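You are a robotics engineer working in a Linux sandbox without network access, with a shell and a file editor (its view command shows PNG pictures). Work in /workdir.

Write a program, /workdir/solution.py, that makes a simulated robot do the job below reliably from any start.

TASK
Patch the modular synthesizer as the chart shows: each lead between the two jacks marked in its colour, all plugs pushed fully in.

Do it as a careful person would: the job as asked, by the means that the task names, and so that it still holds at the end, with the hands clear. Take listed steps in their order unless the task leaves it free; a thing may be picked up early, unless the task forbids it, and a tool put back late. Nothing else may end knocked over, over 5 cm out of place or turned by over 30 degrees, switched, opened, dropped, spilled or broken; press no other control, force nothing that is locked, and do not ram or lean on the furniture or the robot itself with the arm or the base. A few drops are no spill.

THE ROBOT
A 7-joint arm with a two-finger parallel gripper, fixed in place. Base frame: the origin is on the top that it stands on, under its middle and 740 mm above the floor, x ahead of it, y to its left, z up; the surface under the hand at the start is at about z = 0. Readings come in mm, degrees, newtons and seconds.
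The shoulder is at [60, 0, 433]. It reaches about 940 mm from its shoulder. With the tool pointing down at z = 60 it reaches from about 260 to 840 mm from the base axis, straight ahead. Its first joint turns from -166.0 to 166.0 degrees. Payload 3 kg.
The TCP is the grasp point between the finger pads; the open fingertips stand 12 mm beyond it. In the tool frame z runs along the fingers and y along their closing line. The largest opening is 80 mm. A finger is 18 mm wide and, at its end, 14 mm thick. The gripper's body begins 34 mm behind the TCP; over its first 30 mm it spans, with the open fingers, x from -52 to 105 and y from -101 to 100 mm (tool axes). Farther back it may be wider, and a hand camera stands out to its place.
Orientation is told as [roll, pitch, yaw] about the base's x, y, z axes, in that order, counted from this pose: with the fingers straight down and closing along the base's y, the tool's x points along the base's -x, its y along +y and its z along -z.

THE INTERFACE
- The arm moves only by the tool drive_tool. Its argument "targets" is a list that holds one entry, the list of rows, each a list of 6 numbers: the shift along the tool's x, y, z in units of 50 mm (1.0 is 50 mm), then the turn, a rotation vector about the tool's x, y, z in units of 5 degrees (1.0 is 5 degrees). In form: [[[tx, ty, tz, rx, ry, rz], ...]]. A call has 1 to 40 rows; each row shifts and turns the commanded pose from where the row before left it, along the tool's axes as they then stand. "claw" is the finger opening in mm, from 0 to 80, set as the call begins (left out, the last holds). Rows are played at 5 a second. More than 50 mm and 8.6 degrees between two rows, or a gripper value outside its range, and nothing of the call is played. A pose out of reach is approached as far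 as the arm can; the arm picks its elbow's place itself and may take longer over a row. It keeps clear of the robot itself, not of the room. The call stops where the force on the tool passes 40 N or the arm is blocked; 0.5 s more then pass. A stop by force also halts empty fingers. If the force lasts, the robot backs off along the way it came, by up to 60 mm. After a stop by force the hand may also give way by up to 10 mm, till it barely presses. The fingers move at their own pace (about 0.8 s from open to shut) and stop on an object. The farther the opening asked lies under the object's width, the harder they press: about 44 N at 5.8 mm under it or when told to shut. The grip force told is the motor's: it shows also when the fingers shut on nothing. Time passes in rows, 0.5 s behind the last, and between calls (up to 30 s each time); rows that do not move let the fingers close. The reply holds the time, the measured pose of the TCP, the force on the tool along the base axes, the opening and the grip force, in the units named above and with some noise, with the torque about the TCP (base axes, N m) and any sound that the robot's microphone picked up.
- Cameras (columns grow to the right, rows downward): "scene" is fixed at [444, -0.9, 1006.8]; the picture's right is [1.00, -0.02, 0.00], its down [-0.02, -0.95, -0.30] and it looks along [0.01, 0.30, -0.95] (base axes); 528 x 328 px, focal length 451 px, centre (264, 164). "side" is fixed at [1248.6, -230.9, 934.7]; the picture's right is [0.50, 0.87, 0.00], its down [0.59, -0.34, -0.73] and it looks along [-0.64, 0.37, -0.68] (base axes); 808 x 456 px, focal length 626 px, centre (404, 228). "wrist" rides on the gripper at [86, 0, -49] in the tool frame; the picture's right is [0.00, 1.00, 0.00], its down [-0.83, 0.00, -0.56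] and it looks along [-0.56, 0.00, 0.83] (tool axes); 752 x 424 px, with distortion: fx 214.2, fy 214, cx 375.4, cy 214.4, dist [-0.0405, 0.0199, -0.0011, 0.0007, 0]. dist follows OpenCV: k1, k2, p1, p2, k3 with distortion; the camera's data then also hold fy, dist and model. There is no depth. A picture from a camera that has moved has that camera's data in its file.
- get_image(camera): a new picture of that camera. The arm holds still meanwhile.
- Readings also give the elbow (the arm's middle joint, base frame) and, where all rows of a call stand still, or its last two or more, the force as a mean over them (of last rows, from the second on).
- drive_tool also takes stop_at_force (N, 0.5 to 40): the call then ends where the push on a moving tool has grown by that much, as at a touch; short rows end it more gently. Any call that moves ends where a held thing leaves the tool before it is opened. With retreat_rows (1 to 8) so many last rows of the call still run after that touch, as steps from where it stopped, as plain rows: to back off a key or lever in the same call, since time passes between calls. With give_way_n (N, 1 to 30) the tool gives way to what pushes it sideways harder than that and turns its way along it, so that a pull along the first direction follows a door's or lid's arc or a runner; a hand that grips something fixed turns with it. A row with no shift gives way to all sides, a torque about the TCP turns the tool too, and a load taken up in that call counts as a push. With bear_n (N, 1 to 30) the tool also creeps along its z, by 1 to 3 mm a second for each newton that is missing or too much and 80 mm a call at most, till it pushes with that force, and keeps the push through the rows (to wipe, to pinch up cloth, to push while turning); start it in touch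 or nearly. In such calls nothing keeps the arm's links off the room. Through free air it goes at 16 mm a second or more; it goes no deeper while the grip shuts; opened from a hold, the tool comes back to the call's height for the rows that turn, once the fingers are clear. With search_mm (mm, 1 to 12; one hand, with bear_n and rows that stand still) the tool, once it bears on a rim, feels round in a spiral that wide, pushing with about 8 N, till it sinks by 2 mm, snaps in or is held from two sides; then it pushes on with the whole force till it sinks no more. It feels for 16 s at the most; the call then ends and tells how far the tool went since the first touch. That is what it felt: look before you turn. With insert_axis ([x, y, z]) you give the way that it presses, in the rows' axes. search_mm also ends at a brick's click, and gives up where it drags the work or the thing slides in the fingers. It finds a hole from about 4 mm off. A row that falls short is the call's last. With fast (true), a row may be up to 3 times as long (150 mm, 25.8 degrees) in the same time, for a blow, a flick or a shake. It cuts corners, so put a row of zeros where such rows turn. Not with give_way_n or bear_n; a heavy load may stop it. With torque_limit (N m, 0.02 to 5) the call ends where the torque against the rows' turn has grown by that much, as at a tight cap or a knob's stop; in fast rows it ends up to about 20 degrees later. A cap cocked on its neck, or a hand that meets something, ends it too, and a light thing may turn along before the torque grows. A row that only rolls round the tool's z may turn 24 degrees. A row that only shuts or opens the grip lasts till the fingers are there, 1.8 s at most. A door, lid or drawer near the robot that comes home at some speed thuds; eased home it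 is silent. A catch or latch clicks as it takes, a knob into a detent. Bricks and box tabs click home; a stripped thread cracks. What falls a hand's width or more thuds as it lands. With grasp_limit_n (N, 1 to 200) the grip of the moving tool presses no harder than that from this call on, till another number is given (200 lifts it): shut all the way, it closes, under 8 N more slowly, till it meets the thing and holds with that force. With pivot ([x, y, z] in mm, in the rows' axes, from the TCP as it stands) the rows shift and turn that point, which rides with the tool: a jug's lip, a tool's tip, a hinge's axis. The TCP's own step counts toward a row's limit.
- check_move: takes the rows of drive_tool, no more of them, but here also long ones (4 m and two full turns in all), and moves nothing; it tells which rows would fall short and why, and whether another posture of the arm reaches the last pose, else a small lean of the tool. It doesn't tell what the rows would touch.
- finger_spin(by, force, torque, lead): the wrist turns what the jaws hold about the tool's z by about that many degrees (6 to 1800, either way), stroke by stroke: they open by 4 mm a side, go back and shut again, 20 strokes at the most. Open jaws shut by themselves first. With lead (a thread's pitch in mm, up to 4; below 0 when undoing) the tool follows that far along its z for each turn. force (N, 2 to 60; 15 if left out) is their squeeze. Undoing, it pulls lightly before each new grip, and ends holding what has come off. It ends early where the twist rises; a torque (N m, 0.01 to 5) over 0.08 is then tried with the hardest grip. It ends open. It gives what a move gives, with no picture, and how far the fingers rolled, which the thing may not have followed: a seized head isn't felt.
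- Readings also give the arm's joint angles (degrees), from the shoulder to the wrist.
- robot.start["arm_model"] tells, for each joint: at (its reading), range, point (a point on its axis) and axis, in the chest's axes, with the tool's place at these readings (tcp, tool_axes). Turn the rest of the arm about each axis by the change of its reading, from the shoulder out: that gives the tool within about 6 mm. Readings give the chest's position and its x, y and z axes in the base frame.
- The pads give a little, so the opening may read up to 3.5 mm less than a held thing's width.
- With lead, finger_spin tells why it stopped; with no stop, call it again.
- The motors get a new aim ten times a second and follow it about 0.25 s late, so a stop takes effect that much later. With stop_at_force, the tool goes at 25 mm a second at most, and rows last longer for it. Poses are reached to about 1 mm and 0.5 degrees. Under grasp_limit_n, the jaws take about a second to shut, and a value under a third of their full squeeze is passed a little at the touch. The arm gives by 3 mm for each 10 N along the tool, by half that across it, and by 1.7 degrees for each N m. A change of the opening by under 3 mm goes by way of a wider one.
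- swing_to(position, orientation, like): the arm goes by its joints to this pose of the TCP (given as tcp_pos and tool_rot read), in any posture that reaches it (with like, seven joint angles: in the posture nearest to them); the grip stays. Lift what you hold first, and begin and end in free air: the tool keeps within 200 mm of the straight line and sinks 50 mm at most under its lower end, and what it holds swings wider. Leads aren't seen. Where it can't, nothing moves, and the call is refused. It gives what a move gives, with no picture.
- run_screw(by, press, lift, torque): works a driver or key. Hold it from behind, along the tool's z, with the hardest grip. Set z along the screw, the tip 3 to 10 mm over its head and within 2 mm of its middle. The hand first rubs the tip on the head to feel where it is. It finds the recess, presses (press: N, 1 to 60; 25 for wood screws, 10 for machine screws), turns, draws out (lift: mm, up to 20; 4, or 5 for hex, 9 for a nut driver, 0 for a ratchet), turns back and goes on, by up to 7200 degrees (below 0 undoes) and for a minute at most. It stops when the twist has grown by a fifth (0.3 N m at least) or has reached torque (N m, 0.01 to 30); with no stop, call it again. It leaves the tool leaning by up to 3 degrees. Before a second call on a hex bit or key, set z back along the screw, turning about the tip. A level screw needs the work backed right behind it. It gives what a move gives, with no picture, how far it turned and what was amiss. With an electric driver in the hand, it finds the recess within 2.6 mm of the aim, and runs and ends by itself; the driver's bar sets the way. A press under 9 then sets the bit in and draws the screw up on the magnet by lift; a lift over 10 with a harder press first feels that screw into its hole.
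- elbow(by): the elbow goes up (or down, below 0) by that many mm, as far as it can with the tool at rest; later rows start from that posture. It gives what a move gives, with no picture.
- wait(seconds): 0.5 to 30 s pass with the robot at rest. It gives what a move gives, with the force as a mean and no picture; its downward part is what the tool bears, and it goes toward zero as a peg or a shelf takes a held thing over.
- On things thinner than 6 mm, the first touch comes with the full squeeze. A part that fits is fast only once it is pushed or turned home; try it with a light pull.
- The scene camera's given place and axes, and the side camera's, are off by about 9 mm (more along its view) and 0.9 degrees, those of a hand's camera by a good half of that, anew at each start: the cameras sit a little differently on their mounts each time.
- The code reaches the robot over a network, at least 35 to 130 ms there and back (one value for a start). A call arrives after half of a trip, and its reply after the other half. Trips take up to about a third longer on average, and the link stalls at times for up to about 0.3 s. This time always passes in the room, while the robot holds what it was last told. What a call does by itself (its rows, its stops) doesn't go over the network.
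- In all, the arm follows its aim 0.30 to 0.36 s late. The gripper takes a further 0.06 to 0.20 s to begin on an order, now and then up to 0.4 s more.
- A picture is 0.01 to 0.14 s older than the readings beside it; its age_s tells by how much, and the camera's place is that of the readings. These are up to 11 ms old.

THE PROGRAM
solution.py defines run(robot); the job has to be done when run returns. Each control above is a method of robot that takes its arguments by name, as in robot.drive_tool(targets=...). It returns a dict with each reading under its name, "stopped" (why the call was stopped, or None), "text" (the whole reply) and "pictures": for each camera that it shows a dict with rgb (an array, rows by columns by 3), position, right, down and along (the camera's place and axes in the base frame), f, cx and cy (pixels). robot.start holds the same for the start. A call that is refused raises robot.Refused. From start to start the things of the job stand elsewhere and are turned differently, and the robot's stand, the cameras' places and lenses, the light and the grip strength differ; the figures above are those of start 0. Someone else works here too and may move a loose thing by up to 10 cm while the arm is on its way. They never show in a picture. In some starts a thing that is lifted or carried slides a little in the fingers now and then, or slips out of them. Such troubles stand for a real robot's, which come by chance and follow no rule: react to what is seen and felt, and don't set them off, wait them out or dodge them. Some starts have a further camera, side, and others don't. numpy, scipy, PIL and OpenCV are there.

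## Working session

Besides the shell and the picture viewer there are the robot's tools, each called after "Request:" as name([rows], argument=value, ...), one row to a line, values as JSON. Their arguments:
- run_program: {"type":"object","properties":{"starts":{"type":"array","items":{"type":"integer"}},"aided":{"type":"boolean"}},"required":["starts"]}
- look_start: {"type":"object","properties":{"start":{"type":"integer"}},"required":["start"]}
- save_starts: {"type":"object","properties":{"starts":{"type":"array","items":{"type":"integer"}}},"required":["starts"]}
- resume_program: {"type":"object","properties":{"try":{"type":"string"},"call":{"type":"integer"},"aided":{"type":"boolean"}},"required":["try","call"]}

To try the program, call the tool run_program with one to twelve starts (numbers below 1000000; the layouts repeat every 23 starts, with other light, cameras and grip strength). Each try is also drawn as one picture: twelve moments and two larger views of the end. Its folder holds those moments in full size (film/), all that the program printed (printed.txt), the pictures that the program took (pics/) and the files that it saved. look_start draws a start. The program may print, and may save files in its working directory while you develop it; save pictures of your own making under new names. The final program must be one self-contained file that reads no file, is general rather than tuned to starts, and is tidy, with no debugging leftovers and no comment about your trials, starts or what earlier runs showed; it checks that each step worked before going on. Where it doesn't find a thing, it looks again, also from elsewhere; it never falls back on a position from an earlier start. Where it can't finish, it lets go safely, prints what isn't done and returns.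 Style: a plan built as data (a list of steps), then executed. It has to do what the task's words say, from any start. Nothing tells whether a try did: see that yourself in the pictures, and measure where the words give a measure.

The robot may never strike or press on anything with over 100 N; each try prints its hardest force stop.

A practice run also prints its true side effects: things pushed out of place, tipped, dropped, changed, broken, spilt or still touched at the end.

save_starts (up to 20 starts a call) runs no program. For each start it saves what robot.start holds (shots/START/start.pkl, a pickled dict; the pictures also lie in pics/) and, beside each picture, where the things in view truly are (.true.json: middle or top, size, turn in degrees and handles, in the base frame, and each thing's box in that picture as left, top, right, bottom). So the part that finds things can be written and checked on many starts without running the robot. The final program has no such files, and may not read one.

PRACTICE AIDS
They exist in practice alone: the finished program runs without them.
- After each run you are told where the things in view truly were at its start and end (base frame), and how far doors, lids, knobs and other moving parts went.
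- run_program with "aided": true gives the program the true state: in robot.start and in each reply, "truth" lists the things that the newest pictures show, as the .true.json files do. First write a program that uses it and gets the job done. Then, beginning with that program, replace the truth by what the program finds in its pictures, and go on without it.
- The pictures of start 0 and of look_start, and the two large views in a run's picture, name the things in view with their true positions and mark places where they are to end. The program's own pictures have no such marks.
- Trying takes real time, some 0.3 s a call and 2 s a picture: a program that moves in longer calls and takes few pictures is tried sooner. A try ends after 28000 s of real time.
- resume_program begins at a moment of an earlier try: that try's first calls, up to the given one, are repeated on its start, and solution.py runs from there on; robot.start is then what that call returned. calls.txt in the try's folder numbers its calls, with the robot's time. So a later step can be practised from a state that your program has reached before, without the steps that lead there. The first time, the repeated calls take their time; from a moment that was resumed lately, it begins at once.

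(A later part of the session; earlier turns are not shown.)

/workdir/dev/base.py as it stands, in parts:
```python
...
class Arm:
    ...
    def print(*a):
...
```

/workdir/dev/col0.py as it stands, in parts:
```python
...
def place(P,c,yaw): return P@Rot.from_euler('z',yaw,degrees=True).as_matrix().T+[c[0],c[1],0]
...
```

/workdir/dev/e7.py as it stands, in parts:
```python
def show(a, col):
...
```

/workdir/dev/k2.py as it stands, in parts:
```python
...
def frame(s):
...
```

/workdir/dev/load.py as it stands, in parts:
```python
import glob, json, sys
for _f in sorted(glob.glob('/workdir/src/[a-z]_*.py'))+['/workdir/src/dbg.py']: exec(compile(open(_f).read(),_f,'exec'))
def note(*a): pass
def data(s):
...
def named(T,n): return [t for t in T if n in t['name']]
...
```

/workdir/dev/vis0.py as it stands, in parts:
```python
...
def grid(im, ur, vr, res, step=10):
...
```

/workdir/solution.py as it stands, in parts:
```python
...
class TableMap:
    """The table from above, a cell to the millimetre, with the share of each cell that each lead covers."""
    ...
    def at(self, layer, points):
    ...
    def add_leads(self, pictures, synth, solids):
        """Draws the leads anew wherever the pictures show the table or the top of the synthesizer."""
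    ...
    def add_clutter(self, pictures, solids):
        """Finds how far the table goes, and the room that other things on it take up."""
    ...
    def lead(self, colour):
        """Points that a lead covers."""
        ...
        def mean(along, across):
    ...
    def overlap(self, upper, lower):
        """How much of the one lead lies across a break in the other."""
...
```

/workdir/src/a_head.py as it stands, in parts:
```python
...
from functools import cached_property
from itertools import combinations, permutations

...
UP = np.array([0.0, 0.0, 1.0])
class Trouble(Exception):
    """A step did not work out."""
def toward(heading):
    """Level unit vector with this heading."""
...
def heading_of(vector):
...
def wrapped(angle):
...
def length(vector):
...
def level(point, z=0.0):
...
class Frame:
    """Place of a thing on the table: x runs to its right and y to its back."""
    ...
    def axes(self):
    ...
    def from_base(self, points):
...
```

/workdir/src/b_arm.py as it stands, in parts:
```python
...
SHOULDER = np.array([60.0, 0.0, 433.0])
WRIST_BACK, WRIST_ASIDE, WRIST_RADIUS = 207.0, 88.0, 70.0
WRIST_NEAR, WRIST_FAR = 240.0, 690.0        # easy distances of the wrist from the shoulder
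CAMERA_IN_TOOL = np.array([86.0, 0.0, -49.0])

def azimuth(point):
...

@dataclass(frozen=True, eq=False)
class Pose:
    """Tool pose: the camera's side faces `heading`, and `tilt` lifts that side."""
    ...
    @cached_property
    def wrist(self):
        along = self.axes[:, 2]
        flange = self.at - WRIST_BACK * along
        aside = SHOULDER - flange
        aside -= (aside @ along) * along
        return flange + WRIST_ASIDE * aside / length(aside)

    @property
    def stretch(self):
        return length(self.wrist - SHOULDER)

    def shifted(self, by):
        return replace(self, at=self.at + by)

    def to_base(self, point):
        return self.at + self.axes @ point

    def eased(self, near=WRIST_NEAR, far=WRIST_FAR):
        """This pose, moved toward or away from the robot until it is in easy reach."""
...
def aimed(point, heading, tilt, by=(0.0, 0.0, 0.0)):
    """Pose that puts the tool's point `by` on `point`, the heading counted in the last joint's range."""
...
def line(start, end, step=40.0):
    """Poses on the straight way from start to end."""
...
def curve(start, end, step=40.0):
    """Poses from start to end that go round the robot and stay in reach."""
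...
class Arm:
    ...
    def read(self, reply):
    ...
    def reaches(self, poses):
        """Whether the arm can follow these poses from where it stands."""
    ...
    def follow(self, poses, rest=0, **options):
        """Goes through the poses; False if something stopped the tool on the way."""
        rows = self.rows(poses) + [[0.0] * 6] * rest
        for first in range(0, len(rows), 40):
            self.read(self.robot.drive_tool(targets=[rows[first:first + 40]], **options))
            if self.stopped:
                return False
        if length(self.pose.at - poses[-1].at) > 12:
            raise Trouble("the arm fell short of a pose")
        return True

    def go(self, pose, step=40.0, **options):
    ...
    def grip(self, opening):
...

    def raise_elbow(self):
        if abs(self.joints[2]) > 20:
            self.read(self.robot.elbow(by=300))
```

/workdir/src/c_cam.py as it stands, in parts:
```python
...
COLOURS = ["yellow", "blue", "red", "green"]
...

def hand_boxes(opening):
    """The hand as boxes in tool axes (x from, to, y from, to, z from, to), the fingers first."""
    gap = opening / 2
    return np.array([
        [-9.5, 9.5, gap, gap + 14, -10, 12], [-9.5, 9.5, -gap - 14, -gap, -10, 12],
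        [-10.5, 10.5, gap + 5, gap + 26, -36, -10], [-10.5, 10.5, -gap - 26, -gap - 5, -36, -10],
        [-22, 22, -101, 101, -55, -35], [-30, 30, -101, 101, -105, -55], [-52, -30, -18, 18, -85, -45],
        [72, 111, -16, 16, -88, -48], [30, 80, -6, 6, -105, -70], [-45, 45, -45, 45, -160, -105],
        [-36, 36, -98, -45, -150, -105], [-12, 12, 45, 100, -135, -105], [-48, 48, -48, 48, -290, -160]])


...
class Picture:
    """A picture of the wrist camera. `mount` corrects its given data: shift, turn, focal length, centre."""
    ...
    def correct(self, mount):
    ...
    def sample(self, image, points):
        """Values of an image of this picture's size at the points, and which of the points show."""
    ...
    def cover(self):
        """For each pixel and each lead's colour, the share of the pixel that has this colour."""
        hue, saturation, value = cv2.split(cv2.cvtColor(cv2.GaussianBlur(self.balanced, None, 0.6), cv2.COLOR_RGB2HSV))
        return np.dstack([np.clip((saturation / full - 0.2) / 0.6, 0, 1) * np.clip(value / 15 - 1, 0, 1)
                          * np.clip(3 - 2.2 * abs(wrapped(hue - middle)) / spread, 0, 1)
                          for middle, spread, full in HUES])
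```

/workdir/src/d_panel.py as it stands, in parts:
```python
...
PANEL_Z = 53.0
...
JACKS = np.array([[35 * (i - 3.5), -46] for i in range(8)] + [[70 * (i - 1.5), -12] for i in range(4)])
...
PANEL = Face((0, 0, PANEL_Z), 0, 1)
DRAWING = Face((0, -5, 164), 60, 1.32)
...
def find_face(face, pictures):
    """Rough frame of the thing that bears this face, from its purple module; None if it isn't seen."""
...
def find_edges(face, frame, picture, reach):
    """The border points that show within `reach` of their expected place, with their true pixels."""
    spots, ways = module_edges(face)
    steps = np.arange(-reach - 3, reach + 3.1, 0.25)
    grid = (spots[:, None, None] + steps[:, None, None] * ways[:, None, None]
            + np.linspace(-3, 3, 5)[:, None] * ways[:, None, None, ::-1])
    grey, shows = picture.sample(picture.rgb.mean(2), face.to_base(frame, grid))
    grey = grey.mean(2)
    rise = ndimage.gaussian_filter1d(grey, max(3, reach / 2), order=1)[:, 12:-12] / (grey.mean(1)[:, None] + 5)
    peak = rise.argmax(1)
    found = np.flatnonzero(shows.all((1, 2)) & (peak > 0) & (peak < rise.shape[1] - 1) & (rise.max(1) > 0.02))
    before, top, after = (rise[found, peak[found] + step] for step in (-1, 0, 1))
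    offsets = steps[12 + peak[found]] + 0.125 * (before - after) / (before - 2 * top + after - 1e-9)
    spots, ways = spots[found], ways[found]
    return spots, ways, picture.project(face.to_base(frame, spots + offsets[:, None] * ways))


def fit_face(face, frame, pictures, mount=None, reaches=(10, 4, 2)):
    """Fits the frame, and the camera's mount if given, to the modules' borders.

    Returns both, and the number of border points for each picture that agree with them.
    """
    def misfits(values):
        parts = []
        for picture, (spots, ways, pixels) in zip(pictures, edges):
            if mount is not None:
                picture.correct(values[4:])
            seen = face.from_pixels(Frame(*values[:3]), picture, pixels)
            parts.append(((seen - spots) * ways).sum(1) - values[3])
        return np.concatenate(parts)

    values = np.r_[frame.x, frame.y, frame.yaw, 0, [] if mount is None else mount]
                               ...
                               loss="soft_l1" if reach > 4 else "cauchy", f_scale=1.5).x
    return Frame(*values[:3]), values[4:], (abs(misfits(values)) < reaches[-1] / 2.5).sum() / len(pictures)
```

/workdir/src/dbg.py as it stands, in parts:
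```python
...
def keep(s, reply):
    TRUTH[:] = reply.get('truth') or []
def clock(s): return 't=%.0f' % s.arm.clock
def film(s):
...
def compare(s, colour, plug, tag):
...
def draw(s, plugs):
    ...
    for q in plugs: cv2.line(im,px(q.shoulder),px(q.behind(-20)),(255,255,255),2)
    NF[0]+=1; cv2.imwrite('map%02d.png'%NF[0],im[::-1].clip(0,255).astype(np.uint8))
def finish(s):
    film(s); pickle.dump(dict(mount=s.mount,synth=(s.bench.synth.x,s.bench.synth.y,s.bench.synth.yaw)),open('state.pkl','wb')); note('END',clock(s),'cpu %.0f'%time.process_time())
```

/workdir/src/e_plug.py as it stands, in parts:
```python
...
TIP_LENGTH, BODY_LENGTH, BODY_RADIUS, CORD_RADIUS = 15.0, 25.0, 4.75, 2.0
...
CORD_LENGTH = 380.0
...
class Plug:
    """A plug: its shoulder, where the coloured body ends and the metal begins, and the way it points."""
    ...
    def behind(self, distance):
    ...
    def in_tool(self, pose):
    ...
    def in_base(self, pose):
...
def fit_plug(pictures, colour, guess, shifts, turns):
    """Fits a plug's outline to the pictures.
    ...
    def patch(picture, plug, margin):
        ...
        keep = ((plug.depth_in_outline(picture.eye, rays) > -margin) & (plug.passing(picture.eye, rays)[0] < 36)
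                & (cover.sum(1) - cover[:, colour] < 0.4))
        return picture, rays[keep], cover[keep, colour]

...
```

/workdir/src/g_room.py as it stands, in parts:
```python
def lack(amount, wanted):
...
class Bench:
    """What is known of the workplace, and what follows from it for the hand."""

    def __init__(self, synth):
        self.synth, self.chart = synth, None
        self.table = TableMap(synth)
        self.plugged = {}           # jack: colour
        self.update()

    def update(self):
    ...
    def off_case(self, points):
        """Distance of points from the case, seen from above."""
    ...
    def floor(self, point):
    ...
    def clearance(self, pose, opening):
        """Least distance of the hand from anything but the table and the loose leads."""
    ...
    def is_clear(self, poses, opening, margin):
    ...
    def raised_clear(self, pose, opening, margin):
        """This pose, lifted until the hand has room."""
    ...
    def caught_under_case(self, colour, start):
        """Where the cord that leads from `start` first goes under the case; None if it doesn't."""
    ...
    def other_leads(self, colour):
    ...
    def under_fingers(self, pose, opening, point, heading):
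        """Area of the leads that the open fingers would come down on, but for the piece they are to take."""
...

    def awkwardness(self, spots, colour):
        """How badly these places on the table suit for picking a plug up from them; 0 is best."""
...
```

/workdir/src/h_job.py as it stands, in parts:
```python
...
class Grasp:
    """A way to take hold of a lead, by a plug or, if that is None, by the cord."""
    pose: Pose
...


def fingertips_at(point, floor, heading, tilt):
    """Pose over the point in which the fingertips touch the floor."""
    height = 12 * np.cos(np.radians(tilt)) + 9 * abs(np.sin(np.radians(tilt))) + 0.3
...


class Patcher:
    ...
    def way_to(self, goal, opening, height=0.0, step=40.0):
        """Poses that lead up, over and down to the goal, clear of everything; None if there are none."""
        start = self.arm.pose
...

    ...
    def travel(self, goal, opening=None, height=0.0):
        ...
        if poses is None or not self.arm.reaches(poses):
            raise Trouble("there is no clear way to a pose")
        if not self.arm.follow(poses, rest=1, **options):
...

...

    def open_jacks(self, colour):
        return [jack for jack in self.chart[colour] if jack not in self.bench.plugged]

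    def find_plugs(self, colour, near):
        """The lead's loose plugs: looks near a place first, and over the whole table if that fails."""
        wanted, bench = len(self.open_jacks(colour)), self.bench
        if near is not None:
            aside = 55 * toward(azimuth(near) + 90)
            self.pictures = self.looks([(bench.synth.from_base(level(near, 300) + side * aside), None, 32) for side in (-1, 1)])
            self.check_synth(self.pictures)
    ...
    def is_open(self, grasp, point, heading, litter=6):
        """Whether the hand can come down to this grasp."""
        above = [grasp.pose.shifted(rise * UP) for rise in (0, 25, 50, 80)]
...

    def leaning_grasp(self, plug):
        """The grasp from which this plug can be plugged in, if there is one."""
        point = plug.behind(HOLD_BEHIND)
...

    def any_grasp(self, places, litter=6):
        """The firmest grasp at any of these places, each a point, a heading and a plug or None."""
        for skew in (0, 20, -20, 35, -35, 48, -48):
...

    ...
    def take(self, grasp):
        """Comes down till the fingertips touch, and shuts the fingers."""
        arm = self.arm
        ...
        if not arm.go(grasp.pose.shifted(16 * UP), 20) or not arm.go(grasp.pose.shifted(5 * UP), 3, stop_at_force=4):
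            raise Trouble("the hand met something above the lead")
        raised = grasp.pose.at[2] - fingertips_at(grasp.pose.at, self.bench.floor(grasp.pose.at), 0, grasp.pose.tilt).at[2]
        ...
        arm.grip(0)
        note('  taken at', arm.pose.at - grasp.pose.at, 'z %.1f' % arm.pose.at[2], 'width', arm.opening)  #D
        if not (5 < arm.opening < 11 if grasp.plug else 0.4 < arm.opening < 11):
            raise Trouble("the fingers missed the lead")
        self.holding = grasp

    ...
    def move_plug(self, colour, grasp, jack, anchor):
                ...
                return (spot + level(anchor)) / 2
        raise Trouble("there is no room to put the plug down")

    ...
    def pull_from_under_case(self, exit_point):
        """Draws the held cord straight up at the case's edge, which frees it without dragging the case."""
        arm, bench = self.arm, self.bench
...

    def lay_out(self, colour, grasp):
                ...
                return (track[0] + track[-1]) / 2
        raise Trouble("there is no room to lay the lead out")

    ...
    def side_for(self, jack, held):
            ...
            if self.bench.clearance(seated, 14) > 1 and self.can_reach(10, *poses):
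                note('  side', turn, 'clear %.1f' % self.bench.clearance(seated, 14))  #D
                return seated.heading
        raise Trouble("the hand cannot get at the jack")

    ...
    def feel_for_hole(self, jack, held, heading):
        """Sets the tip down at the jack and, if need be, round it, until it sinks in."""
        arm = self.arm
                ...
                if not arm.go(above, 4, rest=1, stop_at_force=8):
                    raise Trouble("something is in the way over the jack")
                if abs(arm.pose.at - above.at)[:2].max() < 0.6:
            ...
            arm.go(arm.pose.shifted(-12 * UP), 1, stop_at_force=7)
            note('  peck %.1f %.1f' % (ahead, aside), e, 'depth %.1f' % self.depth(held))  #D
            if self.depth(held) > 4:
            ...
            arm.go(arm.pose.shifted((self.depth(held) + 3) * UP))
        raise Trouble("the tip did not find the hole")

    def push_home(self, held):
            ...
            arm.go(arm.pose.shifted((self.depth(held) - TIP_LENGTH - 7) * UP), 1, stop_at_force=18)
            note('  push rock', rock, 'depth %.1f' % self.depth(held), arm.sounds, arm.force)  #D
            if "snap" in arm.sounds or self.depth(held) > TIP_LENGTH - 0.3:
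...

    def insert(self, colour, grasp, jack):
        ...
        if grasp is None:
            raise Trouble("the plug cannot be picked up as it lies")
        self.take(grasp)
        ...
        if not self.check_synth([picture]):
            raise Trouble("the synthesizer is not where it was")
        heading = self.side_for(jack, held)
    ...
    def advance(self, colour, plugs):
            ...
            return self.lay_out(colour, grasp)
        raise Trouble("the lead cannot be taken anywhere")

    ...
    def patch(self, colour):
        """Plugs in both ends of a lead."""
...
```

```bash
cd /workdir; mkdir -p old; cp -r src old/src1; git init -q 2>/dev/null; printf 'runs\nshots\ndata\nv\nold\npics\nstart0\n__pycache__\n' > .gitignore; git add -A >/dev/null 2>&1; git -c user.name=a -c user.email=a@b commit -qm first; rm src/h_job.py
python3 - <<'E'
import re
def sub(f,a,b,n=1):
    s=open(f).read(); assert a in s,(f,a); open(f,'w').write(s.replace(a,b,n))
f='src/b_arm.py'
sub(f,'''WRIST_BACK, WRIST_ASIDE''','''UPPER_ARM, FOREARM, FOREARM_CROOK = 326.6, 392.8, 12.1
WRIST_BACK, WRIST_ASIDE''')
sub(f,'''CAMERA_IN_TOOL =''','''LEAST_BEND = -27.0                          # of the wrist, a little short of the joint's stop
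CAMERA_IN_TOOL =''')
sub(f,'''@dataclass(frozen=True, eq=False)
class Pose:''','''def posture(at, along):
    """For a tool at this place that points this way: the wrist's distance from the shoulder, and its bend."""
    flange = at - WRIST_BACK * along - SHOULDER
    ahead, aside = (flange * along).sum(-1), length(np.cross(flange, along)) - WRIST_ASIDE
    stretch = np.hypot(ahead, aside)
    cos = (stretch ** 2 + FOREARM ** 2 - UPPER_ARM ** 2) / (2 * stretch * FOREARM)
    return stretch, np.degrees(np.arctan2(aside, ahead) - np.arccos(np.clip(cos, -1, 1))) - FOREARM_CROOK


@dataclass(frozen=True, eq=False)
class Pose:''')
sub(f,'''        return length(self.wrist - SHOULDER)
''','''        return length(self.wrist - SHOULDER)

    @property
    def bend(self):
        return posture(self.at, self.axes[:, 2])[1]
''')
sub(f,'''    def to_base(self, point):
        return self.at + self.axes @ point
''','''    def drawn_back(self, distance):
        return self.shifted(-distance * self.axes[:, 2])

    def to_base(self, point):
        return self.at + self.axes @ point
''')
s=open(f).read(); s=s[:s.index('    def raise_elbow')].rstrip()+'\n\n\n'; 
s=s.replace('''            if self.stopped:
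                return False
''','''            if self.stopped:
                if 'stop_at_force' not in options: note('   stopped:', self.stopped, self.force)  #D
                return False
''')
open(f,'w').write(s)
sub('src/c_cam.py','np.clip(value / 15 - 1, 0, 1)','np.clip(2 * value / DARK - 1, 0, 1)')
sub('src/c_cam.py','''

def hand_boxes''','''DARK = 24.0             # pixels below this brightness show no sure colour


def hand_boxes''')
sub('src/e_plug.py','''(cover.sum(1) - cover[:, colour] < 0.4))''','''(cover.sum(1) - cover[:, colour] < 0.4) & (picture.rgb[rows, columns].max(1) > DARK))''')
f='src/g_room.py'
sub(f,'''    def __init__(self, synth):
        self.synth, self.chart = synth, None
        self.table = TableMap(synth)
        self.plugged = {}           # jack: colour
        self.update()
''','''    def __init__(self):
        self.synth = self.chart = self.table = None
        self.patch = {}             # colour: the two jacks that the chart marks
        self.plugged = set()        # jacks that hold their plug
''')
sub(f,'''    @property
    def front(self):''','''    def open_jacks(self, colour):
        return [jack for jack in self.patch[colour] if jack not in self.plugged]

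    def anchor(self, colour):
        """The jack that holds an end of this lead, or None."""
        return next((jack for jack in self.patch[colour] if jack in self.plugged), None)

    @property
    def front(self):''')
s=open(f).read(); s=s[:s.index('    def awkwardness')]+'''    def awkwardness(self, spots, ways, colour):
        """How hard a plug would be to pick up at these places, pointing these ways; 0 is best."""
        costs = (lack(self.footprints.query(spots[:, :2])[0], 130) + 2 * lack(self.table.at(self.table.inland, spots), 70)
                 + lack(self.footprints.query((spots - 90 * ways)[:, :2])[0], 80)
                 + 2 * lack(self.other_leads(colour).query(spots)[0], 55))
        for turn in (-25, 25):
            turned = Rotation.from_euler("z", turn, degrees=True).apply(ways)
            stretch, bend = posture(spots + 15 * UP, (turned - UP) / np.sqrt(2))
            costs += 0.5 * (lack(stretch, 255) + lack(670, stretch)) + lack(bend, LEAST_BEND + 5)
        return costs

    def spot_before(self, colour, jack, farthest):
        """The best place for the loose plug of a lead whose other plug is in this jack."""
        headings, distances = (grid.ravel() for grid in np.meshgrid(range(-90, 91, 5), range(farthest, 199, -15)))
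        ways = np.array([toward(self.front + heading) for heading in headings])
        spots = level(self.jack(jack)) + distances[:, None] * ways
        costs = self.awkwardness(spots, ways, colour) + 0.4 * (farthest - distances) + 0.1 * abs(headings)
        note('  spot', self.synth.from_base(spots[costs.argmin()])[:2].round(), headings[costs.argmin()], distances[costs.argmin()], 'cost %.0f' % costs.min())  #D
        return spots[costs.argmin()]

    def track_for(self, colour):
        """The arc on the table along which a hanging lead is best laid out."""
        parts = np.linspace(-0.5, 0.5, 21)
        arcs = np.array([np.cumsum([toward(heading + bend * part) for part in parts], 0) * (CORD_LENGTH + 20) / 20
                         for heading in range(0, 360, 20) for bend in (-170, -110, -55, 0, 55, 110, 170)])
        ends = self.synth.to_base([(x, y, 0) for x in range(-200, 321, 40) for y in range(-330, -179, 30)])
        tracks = (ends[:, None, None] + arcs - arcs[:, -1:]).reshape(-1, len(parts), 3)
        some, ways = tracks[:, ::2], tracks[:, -1] - tracks[:, -5]
        costs = (2 * lack(self.table.at(self.table.inland, some), 70) + 2 * lack(self.off_case(some), 90)
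                 + lack(length((some - SHOULDER)[..., :2]), 300) + lack(700, length((some - SHOULDER)[..., :2]))).max(1)
        best = costs.argsort()[:600]
        costs = (costs[best] + self.awkwardness(tracks[best, -1], ways[best] / length(ways[best])[:, None], colour)
                 + 2 * lack(self.footprints.query(some[best, :, :2])[0], 70).max(1)
                 + 3 * lack(self.other_leads(colour).query(some[best])[0], 30).mean(1))
        note('  track', self.synth.from_base(tracks[best[costs.argmin()]][::10])[:, :2].round().tolist(), 'cost %.0f' % costs.min())  #D
        return tracks[best[costs.argmin()]]


'''
open(f,'w').write(s)
E
cat > src/h_hand.py <<'E'
# ---------------------------------------------------------------- getting about and taking hold

LEAN = 44.0             # a plug picked up with the tool leaning so stands upright when the tool leans the other way
HOLD_BEHIND = 20.5      # how far behind its shoulder a plug is held for plugging in


@dataclass(frozen=True, eq=False)
class Grasp:
    """A way to take hold of a lead, by a plug or, if that is None, by the cord."""
    pose: Pose
    opening: float
    plug: Plug = None

    @property
    def flip(self):
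        """The hand's heading less the plug's, once the fingers have shut."""
        return 180 if self.plug and self.plug.way @ toward(self.pose.heading) < 0 else 0


def fingertips_at(point, floor, heading, tilt):
    """Pose over the point in which the fingertips touch the floor."""
    height = 12 * np.cos(np.radians(tilt)) + 9 * abs(np.sin(np.radians(tilt))) + 0.3
    return aimed(level(point, floor + height), heading, tilt)


class Hand(Arm):
    """The arm, keeping clear of what is on the bench."""

    def __init__(self, robot, bench):
        super().__init__(robot)
        self.bench = bench
        self.holding = None         # the grasp in use
        self.tied_to = None         # where the other end of the held lead is plugged in

    def way_to(self, goal, opening, height=0.0, step=40.0):
        """Poses that lead up, over and down to the goal, clear of everything; None if there are none."""
        start = self.pose
        margin = min(20, *(self.bench.clearance(pose, opening) for pose in (start, goal))) - 3
        for z in [height] + [z for z in (130, 190, 260, 330, 400) if z > height]:
            over = [pose if pose.at[2] >= z else replace(pose, at=level(pose.at, z)).eased() for pose in (start, goal)]
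            poses = curve(start, over[0], step) + curve(*over, step) + curve(over[1], goal, step)
            if self.bench.is_clear(poses, opening, margin) and self.stays_slack(poses):
                return poses
        return None

    def stays_slack(self, poses):
        if self.tied_to is None:
            return True
        spans = length(np.array([pose.at for pose in [self.pose] + poses]) - self.tied_to)
        return spans.max() < max(spans[0] + 10, CORD_LENGTH - 25)

    def can_reach(self, opening, goal, *further, height=0.0):
        poses = self.way_to(goal, opening, height)
        return poses is not None and self.reaches(poses + list(further))

    def travel(self, goal, opening=None, height=0.0):
        """Goes to the goal, by way of this height at least; with an opening given, the hand is empty."""
        options = {} if opening is None else dict(claw=opening)
        poses = self.way_to(goal, max(opening or 0, self.opening), height, 25 if opening is None else 40)
        if poses is None or not self.reaches(poses):
            note('   no way', poses is None, self.pose, goal, self.joints)  #D
            raise Trouble("there is no clear way to a pose")
        if not self.follow(poses, rest=1, **options):
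            raise Trouble(f"the hand was stopped on its way ({self.stopped})")

    def go_home(self):
        """Takes the empty hand high up before the synthesizer, and untwists the arm there."""
        angle = azimuth(self.bench.synth.to_base((60, -250, 0)))
        self.travel(aimed(level(SHOULDER, 400) + 480 * toward(angle), angle + 180, 0), 80, 250)
        if self.is_twisted():
            note('  untwist', self.joints)  #D
            self.read(self.robot.swing_to(position=self.pose.at.tolist(), orientation=[0.0, 0.0, angle],
                                          like=[angle, 0.0, 0.0, 125.0, 0.0, 55.0, 0.0]))
            note('   ->', self.joints)  #D

    def is_twisted(self):
        return abs(self.joints[2]) > 70 or abs(self.joints[4]) > 90

    def is_open(self, grasp, point, heading, litter=6):
        """Whether the hand can come down to this grasp."""
        above = [grasp.pose.shifted(rise * UP) for rise in (80, 50, 25, 0)]
        return (grasp.pose.bend > LEAST_BEND and 225 < grasp.pose.stretch < 705
                and self.bench.under_fingers(grasp.pose, grasp.opening, point, heading) <= litter
                and self.bench.is_clear(above[::-1], grasp.opening, 4)
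                and self.can_reach(grasp.opening, *above, height=150))

    def leaning_grasp(self, plug):
        """The grasp from which this plug can be plugged in, if there is one."""
        point = plug.behind(HOLD_BEHIND)
        if abs(plug.pitch) < 18 and point[2] - self.bench.floor(point) < 14:
            for lean in np.minimum(np.array([LEAN, LEAN - 4]) + plug.pitch, LEAN + 1):
                grasp = Grasp(fingertips_at(point, point[2] - BODY_RADIUS, plug.heading, lean), 19, plug)
                if self.is_open(grasp, point, plug.heading):
                    return grasp
        return None

    def any_grasp(self, places, litter=6):
        """The firmest grasp at any of these places, each a point, a heading and a plug or None."""
        for skew in (0, 20, -20, 35, -35, 48, -48):
            cos, sin = np.cos(np.radians(skew)), abs(np.sin(np.radians(skew)))
            for (point, heading, plug), tilt, flip in product(places, (0, 18, 35, -12), (0, 180)):
                opening = (2 * (BODY_RADIUS if plug else CORD_RADIUS) + 19 * sin) / cos + 9
                grasp = Grasp(fingertips_at(point, self.bench.floor(point), heading + skew + flip, tilt), opening, plug)
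                if self.is_open(grasp, point, heading, litter):
                    note('  grasp', 'plug' if plug else 'cord', self.bench.synth.from_base(point).round(), 'skew', skew, 'tilt', tilt, 'flip', flip, 'litter', litter)  #D
                    return grasp
        return None

    def plug_grasp(self, plugs, litter=6):
        return self.any_grasp([(plug.behind(back), plug.heading, plug) for back in (15, 7, 22) for plug in plugs], litter)

    def take(self, colour, grasp):
        """Comes down till the fingertips touch, and shuts the fingers."""
        pose, bench = grasp.pose, self.bench
        self.travel(pose.shifted(80 * UP), grasp.opening, 150 if length(level(pose.at - self.pose.at)) > 100 else 0)
        if not self.go(pose.shifted(6 * UP), 5, stop_at_force=5):
            raise Trouble("the hand met something above the lead")
        raised = pose.at[2] - fingertips_at(pose.at, bench.floor(pose.at), 0, pose.tilt).at[2]
        self.go(pose.shifted((0 if raised > 2 else -4) * UP), 1.5, stop_at_force=2.5)
        self.shut_on(grasp)
        if bench.anchor(colour) is not None:
            self.tied_to = bench.jack(bench.anchor(colour)) + 35 * UP

    def shut_on(self, grasp):
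        self.grip(0)
        note('  taken at', self.pose.at - grasp.pose.at, 'z %.1f' % self.pose.at[2], 'width', self.opening)  #D
        if not (5 if grasp.plug else 0.4) < self.opening < 11:
            raise Trouble("the fingers missed the lead")
        self.holding = grasp

    def release(self, opening):
        self.grip(opening)
        self.holding = self.tied_to = None

    def set_down(self):
        """Lowers what is held till it or the fingers touch something, and lets go."""
        pose = self.pose
        self.go(replace(pose, at=fingertips_at(pose.at, 1, 0, pose.tilt).at), 3, stop_at_force=2.5)
        self.release(22)
        self.go(self.pose.shifted(45 * UP), 20)


E
cat > src/i_eyes.py <<'E'
# ---------------------------------------------------------------- looking

class Eyes:
    """Takes pictures with the wrist camera, and notes on the bench what they show."""

    def __init__(self, hand):
        self.hand, self.bench = hand, hand.bench
        self.mount = np.zeros(9)
        self.pictures = []          # the latest pictures of the table

    def snap(self):
        reply = self.hand.robot.get_image(camera="wrist")
        keep(self, reply)  #D
        return Picture(reply["pictures"]["wrist"], self.hand.opening, self.mount)

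    def look(self, views):
        """Pictures from those views that can be reached; each is the camera's place, a heading and a tilt."""
        pictures = []
        for eye, heading, tilt in views:
            pose = aimed(eye, heading, tilt, CAMERA_IN_TOOL).eased()
            try:
                self.hand.travel(self.bench.raised_clear(pose, 80, 25).eased(), 80, 170)
            except Trouble as trouble:  #D
                note('  view skipped', eye, trouble); continue  #D
            except Trouble:
                continue
            pictures.append(self.snap())
        if not pictures:
            raise Trouble("no view can be reached")
        return pictures

    def look_at(self, frame, views):
        """Pictures from views that are given in a thing's own frame."""
        return self.look([(frame.to_base(eye), frame.yaw + heading, tilt) for eye, heading, tilt in views])

    def look_down(self, eyes):
        self.pictures = self.look([(eye, azimuth(eye) + 180, 28) for eye in eyes])
        self.follow_synth(self.pictures, 4)

    def find_synth(self):
        """Looks round from high up until the synthesizer shows."""
        hand, bench = self.hand, self.bench
        hand.follow(curve(hand.pose, Pose(level(hand.pose.at, 400), hand.pose.heading, 0).eased()))
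        for angle in sorted((25, -40), key=lambda angle: abs(angle - azimuth(hand.pose.at))) + [0, -75, 60, 100, -110]:
            hand.follow(curve(hand.pose, aimed(level(SHOULDER, 400) + 400 * toward(angle), angle + 180, 20)), rest=1)
            pictures = [self.snap()]
            synth = find_face(PANEL, pictures)
            if synth:
                synth, _, agreeing = fit_face(PANEL, synth, pictures, reaches=(12, 6))
                if agreeing > 30:
                    bench.synth, bench.table = synth, TableMap(synth)
                    bench.update()
                    return
        raise Trouble("the synthesizer is not to be seen")

    def find_chart(self):
        for aside in (0, 120, -120):
            pictures = self.look_at(self.bench.synth, [((aside, -110, 340), -90, -28)])
            chart = find_face(DRAWING, pictures)
            if chart:
                chart, _, agreeing = fit_face(DRAWING, chart, pictures, reaches=(12, 6))
                if agreeing > 25:
                    self.bench.chart, self.pictures = chart, pictures
                    self.bench.update()
                    return
        raise Trouble("the chart is not to be seen")

    def calibrate(self):
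        """Measures the panel and the camera's mount together, from views all round."""
        bench = self.bench
        for height in (210, 250, 230):
            pictures = self.look_at(bench.synth, [((0, -150, height), -90, -10), ((20, -40, height), -5, 30),
                                                  ((0, -40, height + 100), -100, 25), ((-20, -40, height), -185, 30)])
            synth, mount, agreeing = fit_face(PANEL, bench.synth, pictures, self.mount, (14, 8, 4, 2))
            note('calibrate %.1f %.1f %.1f' % (synth.x, synth.y, synth.yaw), mount, agreeing)  #D
            if agreeing > 35 * len(pictures):
                bench.synth, self.mount = synth, mount
                bench.update()
                return
            self.find_synth()
        raise Trouble("the panel could not be measured")

    def read_chart(self):
        """Notes which jacks bear a dot of which colour in the chart's drawing."""
        bench, picture = self.bench, self.pictures[0]
        dots = JACKS[:, None] + np.array(list(product((-2, 0, 2), repeat=2)))
        for aside in (80, -80, 0):
            picture.correct(self.mount)
            bench.chart, _, _ = fit_face(DRAWING, find_face(DRAWING, [picture]) or bench.chart, [picture])
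            bench.update()
            cover, shows = picture.sample(picture.cover, DRAWING.to_base(bench.chart, dots))
            marks = (cover * shows[..., None]).mean(1) > 0.5
            if (marks.sum(0) == 2).all():
                bench.patch = {colour: np.flatnonzero(marked).tolist() for colour, marked in enumerate(marks.T)}
                note('patch', bench.patch)  #D
                return
            picture, = self.look_at(bench.chart, [((aside, -310, 320), -90, -25)])
        raise Trouble("the chart could not be read")

    def follow_synth(self, pictures, tolerance):
        """Notes where the synthesizer is if it has moved by over the tolerance; False if the pictures don't tell."""
        bench = self.bench
        synth, _, agreeing = fit_face(PANEL, bench.synth, pictures, reaches=(6, 2))
        if agreeing < 22:
            synth, _, agreeing = fit_face(PANEL, find_face(PANEL, pictures) or bench.synth, pictures)
        moved = length(PANEL.to_base(synth, JACKS) - PANEL.to_base(bench.synth, JACKS)).max()
        if agreeing >= 22 and moved > tolerance:
            if moved > 3: note('  synth moved %.1f agree %.0f' % (moved, agreeing))  #D
            bench.synth = synth
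            bench.update()
        return agreeing >= 22

    def survey(self):
        """Maps the whole table anew."""
        bench = self.bench
        self.look_down(bench.synth.to_base([(-240, -110, 330), (-230, 60, 370), (230, 60, 370), (300, -150, 330),
                                            (0, -210, 330)]))
        bench.table = TableMap(bench.synth)
        bench.table.add_leads(self.pictures, bench.synth, bench.solids)
        bench.table.add_clutter(self.pictures, bench.solids)
        bench.update()

    @staticmethod
    def measure_plug(pictures, colour, guess):
        plug, match = fit_plug(pictures, colour, guess, np.diag([3, 3, 1.5]), [10 * UP, 5 * toward(guess.heading + 90)])
        return plug if match > 0.79 else None

    def loose_plugs(self, colour):
        """The lead's loose plugs that the latest pictures show."""
        bench, plugs = self.bench, []
        for rough in bench.table.plugs(colour):
            guess = Plug(level(rough.shoulder, bench.floor(rough.behind(12)) + BODY_RADIUS), rough.way)
            pictures = [picture for picture in self.pictures if bench.shows(picture, guess.behind([2, 22]))]
            pictures.sort(key=lambda picture: length(picture.eye - guess.shoulder))
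            plug = pictures and self.measure_plug(pictures[:2], colour, guess)
            if plug and all(length(plug.shoulder - bench.jack(jack)) > 12 for jack in bench.plugged):
                plugs.append(plug)
        return plugs[:len(bench.open_jacks(colour))]

    def find_plugs(self, colour, near):
        """The lead's loose plugs: looks near a place first, and over the whole table if that fails."""
        bench = self.bench
        if near is not None:
            self.look_down([level(near, 300) + aside * toward(azimuth(near) + 90) for aside in (-55, 55)])
            bench.table.cover[..., colour] = 0
            bench.table.add_leads(self.pictures, bench.synth, bench.solids)
            plugs = self.loose_plugs(colour)
            if plugs:
                return plugs
        note('  full survey')  #D
        self.survey()
        return self.loose_plugs(colour)

    def close_look(self, colour, grasp):
        """The plug as two near pictures show it."""
        pictures = []
        for aside in (40, -40):
            pose = grasp.pose.shifted(75 * UP + aside * grasp.pose.axes[:, 1]).eased(230, 700)
            self.hand.travel(self.bench.raised_clear(pose, 50, 10), 50, 0 if pictures else 150)
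            pictures.append(self.snap())
        plug = self.measure_plug(pictures, colour, grasp.plug)
        if plug is None:
            raise Trouble("the plug is no longer where it was")
        compare(self, colour, plug, 'close')  #D
        return plug

    def plug_in_hand(self, picture, colour, held):
        """How the plug sits in the fingers now, in tool axes."""
        pose = self.hand.pose
        guess, across = held.in_base(pose), pose.axes[:, 1]
        plug, match = fit_plug([picture], colour, guess, [4 * guess.way, 0.3 * across], [3 * np.cross(guess.way, across)])
        note('  in hand: match %.2f' % match, 'tip moved', (plug.behind(-15) - guess.behind(-15)) @ np.array([guess.way, across]).T, self.hand.opening)  #D
        compare(self, colour, plug, 'held')  #D
        if match < 0.6 or self.hand.opening < 5:
            raise Trouble("the plug has shifted in the fingers")
        return plug.in_tool(pose)

    def gap_at(self, pictures, colour, jack):
        """How far the plug in a jack stands off the panel; None if the pictures show no plug there."""
        standing = Plug(self.bench.jack(jack), -UP)
        fits = [fit_plug([picture], colour, standing, [5 * UP, picture.axes[:, 0]], []) for picture in pictures]
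        note('  jack', jack, 'gap/match', ['%.1f/%.2f' % (plug.shoulder[2] - PANEL_Z, match) for plug, match in fits])  #D
        return min((plug.shoulder[2] - PANEL_Z for plug, match in fits if match > 0.6), key=abs, default=None)


E
cat > src/j_leads.py <<'E'
# ---------------------------------------------------------------- carrying a lead

HOIST_Z = 580.0                     # height at which a lead hangs clear of everything
TOUCH_DOWN_Z = CORD_LENGTH + 60     # height at which its lower plug is about to touch the table


def pull_from_under_case(hand, exit_point):
    """Draws the held cord straight up at the case's edge, which frees it without dragging the case."""
    bench = hand.bench
    inside = bench.synth.to_base(np.clip(bench.synth.from_base(exit_point), (-150, -67, 0), (150, 67, 0)))
    foot = exit_point + 14 * (exit_point - inside) / length(exit_point - inside)
    heights = np.arange(np.clip(length(level(hand.pose.at) - exit_point), 30, 300), 480, 5.0)
    for heading, tilt in ((hand.pose.heading, hand.pose.tilt), (azimuth(foot) + 180, 35), (azimuth(foot) - 20, -30)):
        pull = [aimed(level(foot, z), heading, tilt) for z in heights]
        if all(215 < pose.stretch < 705 for pose in pull):
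            break
    pull = [pose.eased(225, 705) for pose in pull if bench.clearance(pose, 10) > 4]
    over = [bench.raised_clear(pose, 10, 3) for pose in line(hand.pose.shifted(8 * UP), pull[0], 8)]
    note('  pull at', bench.synth.from_base(foot).round(), 'from z %.0f, %.0f %.0f' % (pull[0].at[2], heading, tilt))  #D
    if not hand.follow(over + pull, stop_at_force=25):
        raise Trouble(f"the cord did not come out from under the case ({hand.stopped})")


def hoist(hand, colour):
    """Lifts the held lead till all of it hangs free."""
    bench = hand.bench
    if hand.pose.at[2] < 280:
        middle = np.vstack([bench.table.lead(colour), hand.pose.at]).mean(0)
        hand.travel(bench.raised_clear(Pose(level(middle, 300), hand.pose.heading, 0).eased(), 10, 20), height=130)
    hand.travel(Pose(level(hand.pose.at, HOIST_Z), hand.pose.heading, 0).eased())


def lower_along(hand, track, last):
    """Lowers a hanging lead onto a track, ending in the pose `last`; False if the arm cannot."""
    heights = np.linspace(TOUCH_DOWN_Z, last.at[2], len(track))
    poses = [replace(last, at=level(point, z)).eased() for point, z in zip(track, heights)]
    top = replace(last, at=level(track[0], HOIST_Z)).eased()
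    if not (hand.bench.is_clear(poses, 10, 5) and hand.can_reach(10, top, *poses)):
        return False
    hand.travel(top)
    if not (hand.go(poses[0].shifted(30 * UP), 20, rest=5) and hand.follow(poses)):
        raise Trouble(f"the lead could not be lowered ({hand.stopped})")
    film(hand)  #D
    return True


def lay_out(hand, colour):
    """Lifts the held lead clear and lays it out in the open. Returns the place."""
    track = hand.bench.track_for(colour)
    hoist(hand, colour)
    for turn in (0, -30, 30, -60, 60, -90, 90):
        last = aimed(level(track[-1], 45), heading_of(track[-1] - track[-5]) + hand.holding.flip + turn, 0)
        if hand.bench.clearance(last.shifted(-32 * UP), 22) > 5 and lower_along(hand, track, last):
            hand.set_down()
            return track[len(track) // 3:].mean(0)
    raise Trouble("there is no room to lay the lead out")


def trail_toward(hand, colour, jack):
    """Lifts the held lead clear and lets its other plug down in the open before a jack. Returns the place."""
    bench = hand.bench
    spot = bench.spot_before(colour, jack, 290)
    track = np.linspace(spot, level(bench.jack(jack)) + 90 * toward(bench.front), 15)
    hoist(hand, colour)
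    for turn in (0, -30, -60):
        if lower_along(hand, track, aimed(level(track[-1], 210), bench.front + turn, 0)):
            return spot
    raise Trouble("there is no room to let the other plug down")


def stretch_out(hand, colour):
    """Puts the held plug of a half plugged lead down in the open, pointing away from its jack. Returns the place."""
    bench = hand.bench
    spot = bench.spot_before(colour, bench.anchor(colour), 320)
    heading = heading_of(spot - bench.jack(bench.anchor(colour))) + hand.holding.flip
    for turn in (0, -30, 30, -60, 60):
        pose = aimed(spot + 35 * UP, heading + turn, hand.holding.pose.tilt)
        if bench.clearance(pose.shifted(-20 * UP), 22) > 5 and hand.can_reach(10, pose, height=100):
            hand.travel(pose, height=100)
            hand.set_down()
            return spot
    raise Trouble("there is no room to put the plug down")


E
cat > src/k_jack.py <<'E'
# ---------------------------------------------------------------- at a jack

HELD_WAY = np.array([np.cos(np.radians(LEAN)), 0.0, np.sin(np.radians(LEAN))])
WELL_HELD = Plug(HOLD_BEHIND * HELD_WAY + (-7.2, 0.0, 7.5), HELD_WAY)       # in tool axes, after a leaning grasp


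class Socket:
    """The hand's work at one jack. `held` is the plug in tool axes."""

    def __init__(self, eyes, colour, jack, held=WELL_HELD):
        self.eyes, self.hand, self.bench = eyes, eyes.hand, eyes.bench
        self.colour, self.jack, self.held = colour, jack, held
        self.heading = self.bench.front

    def pose(self, depth, ahead=0.0, aside=0.0, heading=None):
        """Pose that holds the plug upright with its tip so deep in the jack, or that far off it."""
        heading = self.heading if heading is None else heading
        lever = HOLD_BEHIND + TIP_LENGTH
        tilt = -heading_of(self.held.way[::-2]) + np.degrees(ahead / lever) / 2
        tip = self.bench.jack(self.jack) - depth * UP + ahead * toward(heading) + aside * toward(heading + 90)
        return aimed(tip, heading, tilt, self.held.behind(-TIP_LENGTH))

    def depth(self):
        return PANEL_Z - self.hand.pose.to_base(self.held.behind(-TIP_LENGTH))[2]

    def sides(self):
        """The headings from which the hand has room at the jack, the best first."""
        costs = {}
        for turn in range(-60, 73, 4):
            pose = self.pose(TIP_LENGTH, heading=self.bench.front + turn)
            room = self.bench.clearance(pose, 14)
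            if pose.bend > LEAST_BEND - 3 and 228 < pose.stretch < WRIST_FAR and room > -1.5:
                costs[pose.heading] = abs(turn) + 2 * lack(pose.bend, LEAST_BEND + 3) + 5 * lack(room, 4)
        return sorted(costs, key=costs.get)

    def come_near(self, depth, opening=None):
        """Goes to where the hand can slide in along its fingers to hold the plug at this depth."""
        for self.heading in self.sides():
            outside, seated = self.pose(depth).drawn_back(50), self.pose(TIP_LENGTH)
            if self.hand.can_reach(opening or 10, outside, self.pose(depth), seated.shifted(-8 * UP), seated.drawn_back(50)):
                note('  side %.0f' % wrapped(self.heading - self.bench.front), 'clear %.1f' % self.bench.clearance(seated, 14), 'bend %.0f' % seated.bend)  #D
                self.hand.travel(outside, opening)
                return
        raise Trouble("the hand cannot get at the jack")

    def look_from_above(self, opening=None):
        """Hovers before the jack and measures the panel from there. Returns the picture."""
        bench = self.bench
        for heading in self.sides()[:1] + [bench.front]:
            pose = aimed(bench.jack(self.jack) + 40 * toward(heading) + 95 * UP, heading, -15)
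            self.hand.travel(bench.raised_clear(pose.eased(), 30, 15), opening, 150)
            picture = self.eyes.snap()
            if self.eyes.follow_synth([picture], 0):
                return picture
        raise Trouble("the synthesizer is not where it was")

    def feel_for_hole(self):
        """Sets the tip down at the jack and, if need be, round it, until it sinks in."""
        hand = self.hand
        tries = [(1.8 * row + 0.9 * (column % 2), 1.5 * column) for row in range(-4, 5) for column in (0, -1, 1)]
        for ahead, aside in sorted(tries, key=lambda spot: np.hypot(spot[0], 2 * spot[1]))[:17]:
            above = self.pose(-3, ahead, aside)
            for _ in range(3):
                if not hand.go(above, 4, rest=1, stop_at_force=8):
                    raise Trouble("something is in the way over the jack")
                if abs(hand.pose.at - above.at)[:2].max() < 0.6:
                    break
            e = hand.pose.at - above.at  #D
            hand.go(hand.pose.shifted(-12 * UP), 1, stop_at_force=7)
            note('  peck %.1f %.1f' % (ahead, aside), e, 'depth %.1f' % self.depth(), hand.force)  #D
            if self.depth() > 4:
                return
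            hand.go(hand.pose.shifted((self.depth() + 3) * UP))
        raise Trouble("the tip did not find the hole")

    def push_home(self):
        """Pushes the plug in till it snaps; where it binds, rocks it a little about its tip."""
        hand, tip = self.hand, self.held.behind(-TIP_LENGTH / 2)
        for rock in (0, 0, 3, -6, 9, -12):
            if rock:
                hand.go(aimed(hand.pose.to_base(tip), hand.pose.heading, hand.pose.tilt + rock, tip), 1, stop_at_force=6)
            hand.go(hand.pose.shifted((self.depth() - TIP_LENGTH - 7) * UP), 1, stop_at_force=18)
            note('  push rock', rock, 'depth %.1f' % self.depth(), hand.sounds, hand.force, hand.joints)  #D
            if "snap" in hand.sounds or self.depth() > TIP_LENGTH - 0.3:
                return

    def leave(self):
        """Lets go of the plug, backs off and looks whether it is in."""
        hand = self.hand
        film(hand)  #D
        hand.release(15)
        hand.go(hand.pose.drawn_back(50), 12)
        gap = self.eyes.gap_at([self.eyes.snap()], self.colour, self.jack)
        compare(self, self.colour, Plug(self.bench.jack(self.jack), -UP), 'in')  #D
        if gap is None and "snap" not in hand.sounds:
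            raise Trouble("the plug did not stay in the jack")
        self.bench.plugged.add(self.jack)
        self.bench.update()

    def plug_in(self):
        """Brings the held plug to the jack and pushes it in."""
        eyes, hand = self.eyes, self.hand
        self.held = eyes.plug_in_hand(self.look_from_above(), self.colour, self.held)
        self.come_near(-7)
        hand.go(self.pose(-7).drawn_back(10), 5, stop_at_force=8)
        self.held = eyes.plug_in_hand(eyes.snap(), self.colour, self.held)
        hand.sounds = ""
        self.feel_for_hole()
        self.push_home()
        if "snap" not in hand.sounds:
            self.held = eyes.plug_in_hand(eyes.snap(), self.colour, self.held)
            if self.depth() < TIP_LENGTH - 1:
                raise Trouble("the plug did not go home")
        self.leave()

    def take_standing_plug(self):
        hand = self.hand
        self.look_from_above(30)
        self.bench.plugged.discard(self.jack)
        self.bench.update()
        try:
            self.come_near(TIP_LENGTH, 16)
            if not hand.go(self.pose(TIP_LENGTH), 4, stop_at_force=6):
                raise Trouble("something is in the way beside the plug")
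            hand.shut_on(Grasp(replace(hand.pose, tilt=LEAN), 16, Plug(hand.pose.at, toward(self.heading))))
        except Trouble:
            self.leave()
            raise

    def press_again(self):
        self.take_standing_plug()
        self.hand.sounds = ""
        self.push_home()
        self.leave()

    def unplug(self):
        self.take_standing_plug()
        self.hand.go(self.hand.pose.shifted(35 * UP), 2, stop_at_force=25)


E
cat > src/l_job.py <<'E'
# ---------------------------------------------------------------- the job

class Patcher:
    """The steps that handle the leads. Each looks, acts and looks again until it has worked."""

    def __init__(self, robot):
        self.bench = Bench()
        self.hand = Hand(robot, self.bench)
        self.eyes = Eyes(self.hand)
        self.left_at = {}           # colour: where a loose plug of that lead was left

    def find_plugs(self, colour):
        points = self.bench.table.lead(colour)
        plugs = self.eyes.find_plugs(colour, self.left_at.get(colour, np.median(points, 0) if len(points) else None))
        note(COLOURS[colour], 'open', self.bench.open_jacks(colour), [(self.bench.synth.from_base(p.shoulder).astype(int).tolist(), round(wrapped(p.heading - self.bench.front)), round(p.pitch)) for p in plugs], clock(self), draw(self, plugs))  #D
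        if self.hand.is_twisted():
            self.hand.go_home()
        return plugs

    def take_anywhere(self, colour, plugs):
        hand, bench = self.hand, self.bench
        cord = [(point, heading, None) for point, heading in bench.table.cord(colour) if bench.off_case(point) > 0]
        grasp = (hand.plug_grasp(plugs) or hand.any_grasp(cord) or hand.plug_grasp(plugs, np.inf)
                 or hand.any_grasp(cord, np.inf))
        if grasp is None:
            raise Trouble("the lead cannot be taken anywhere")
        hand.take(colour, grasp)

    def put_down(self, colour):
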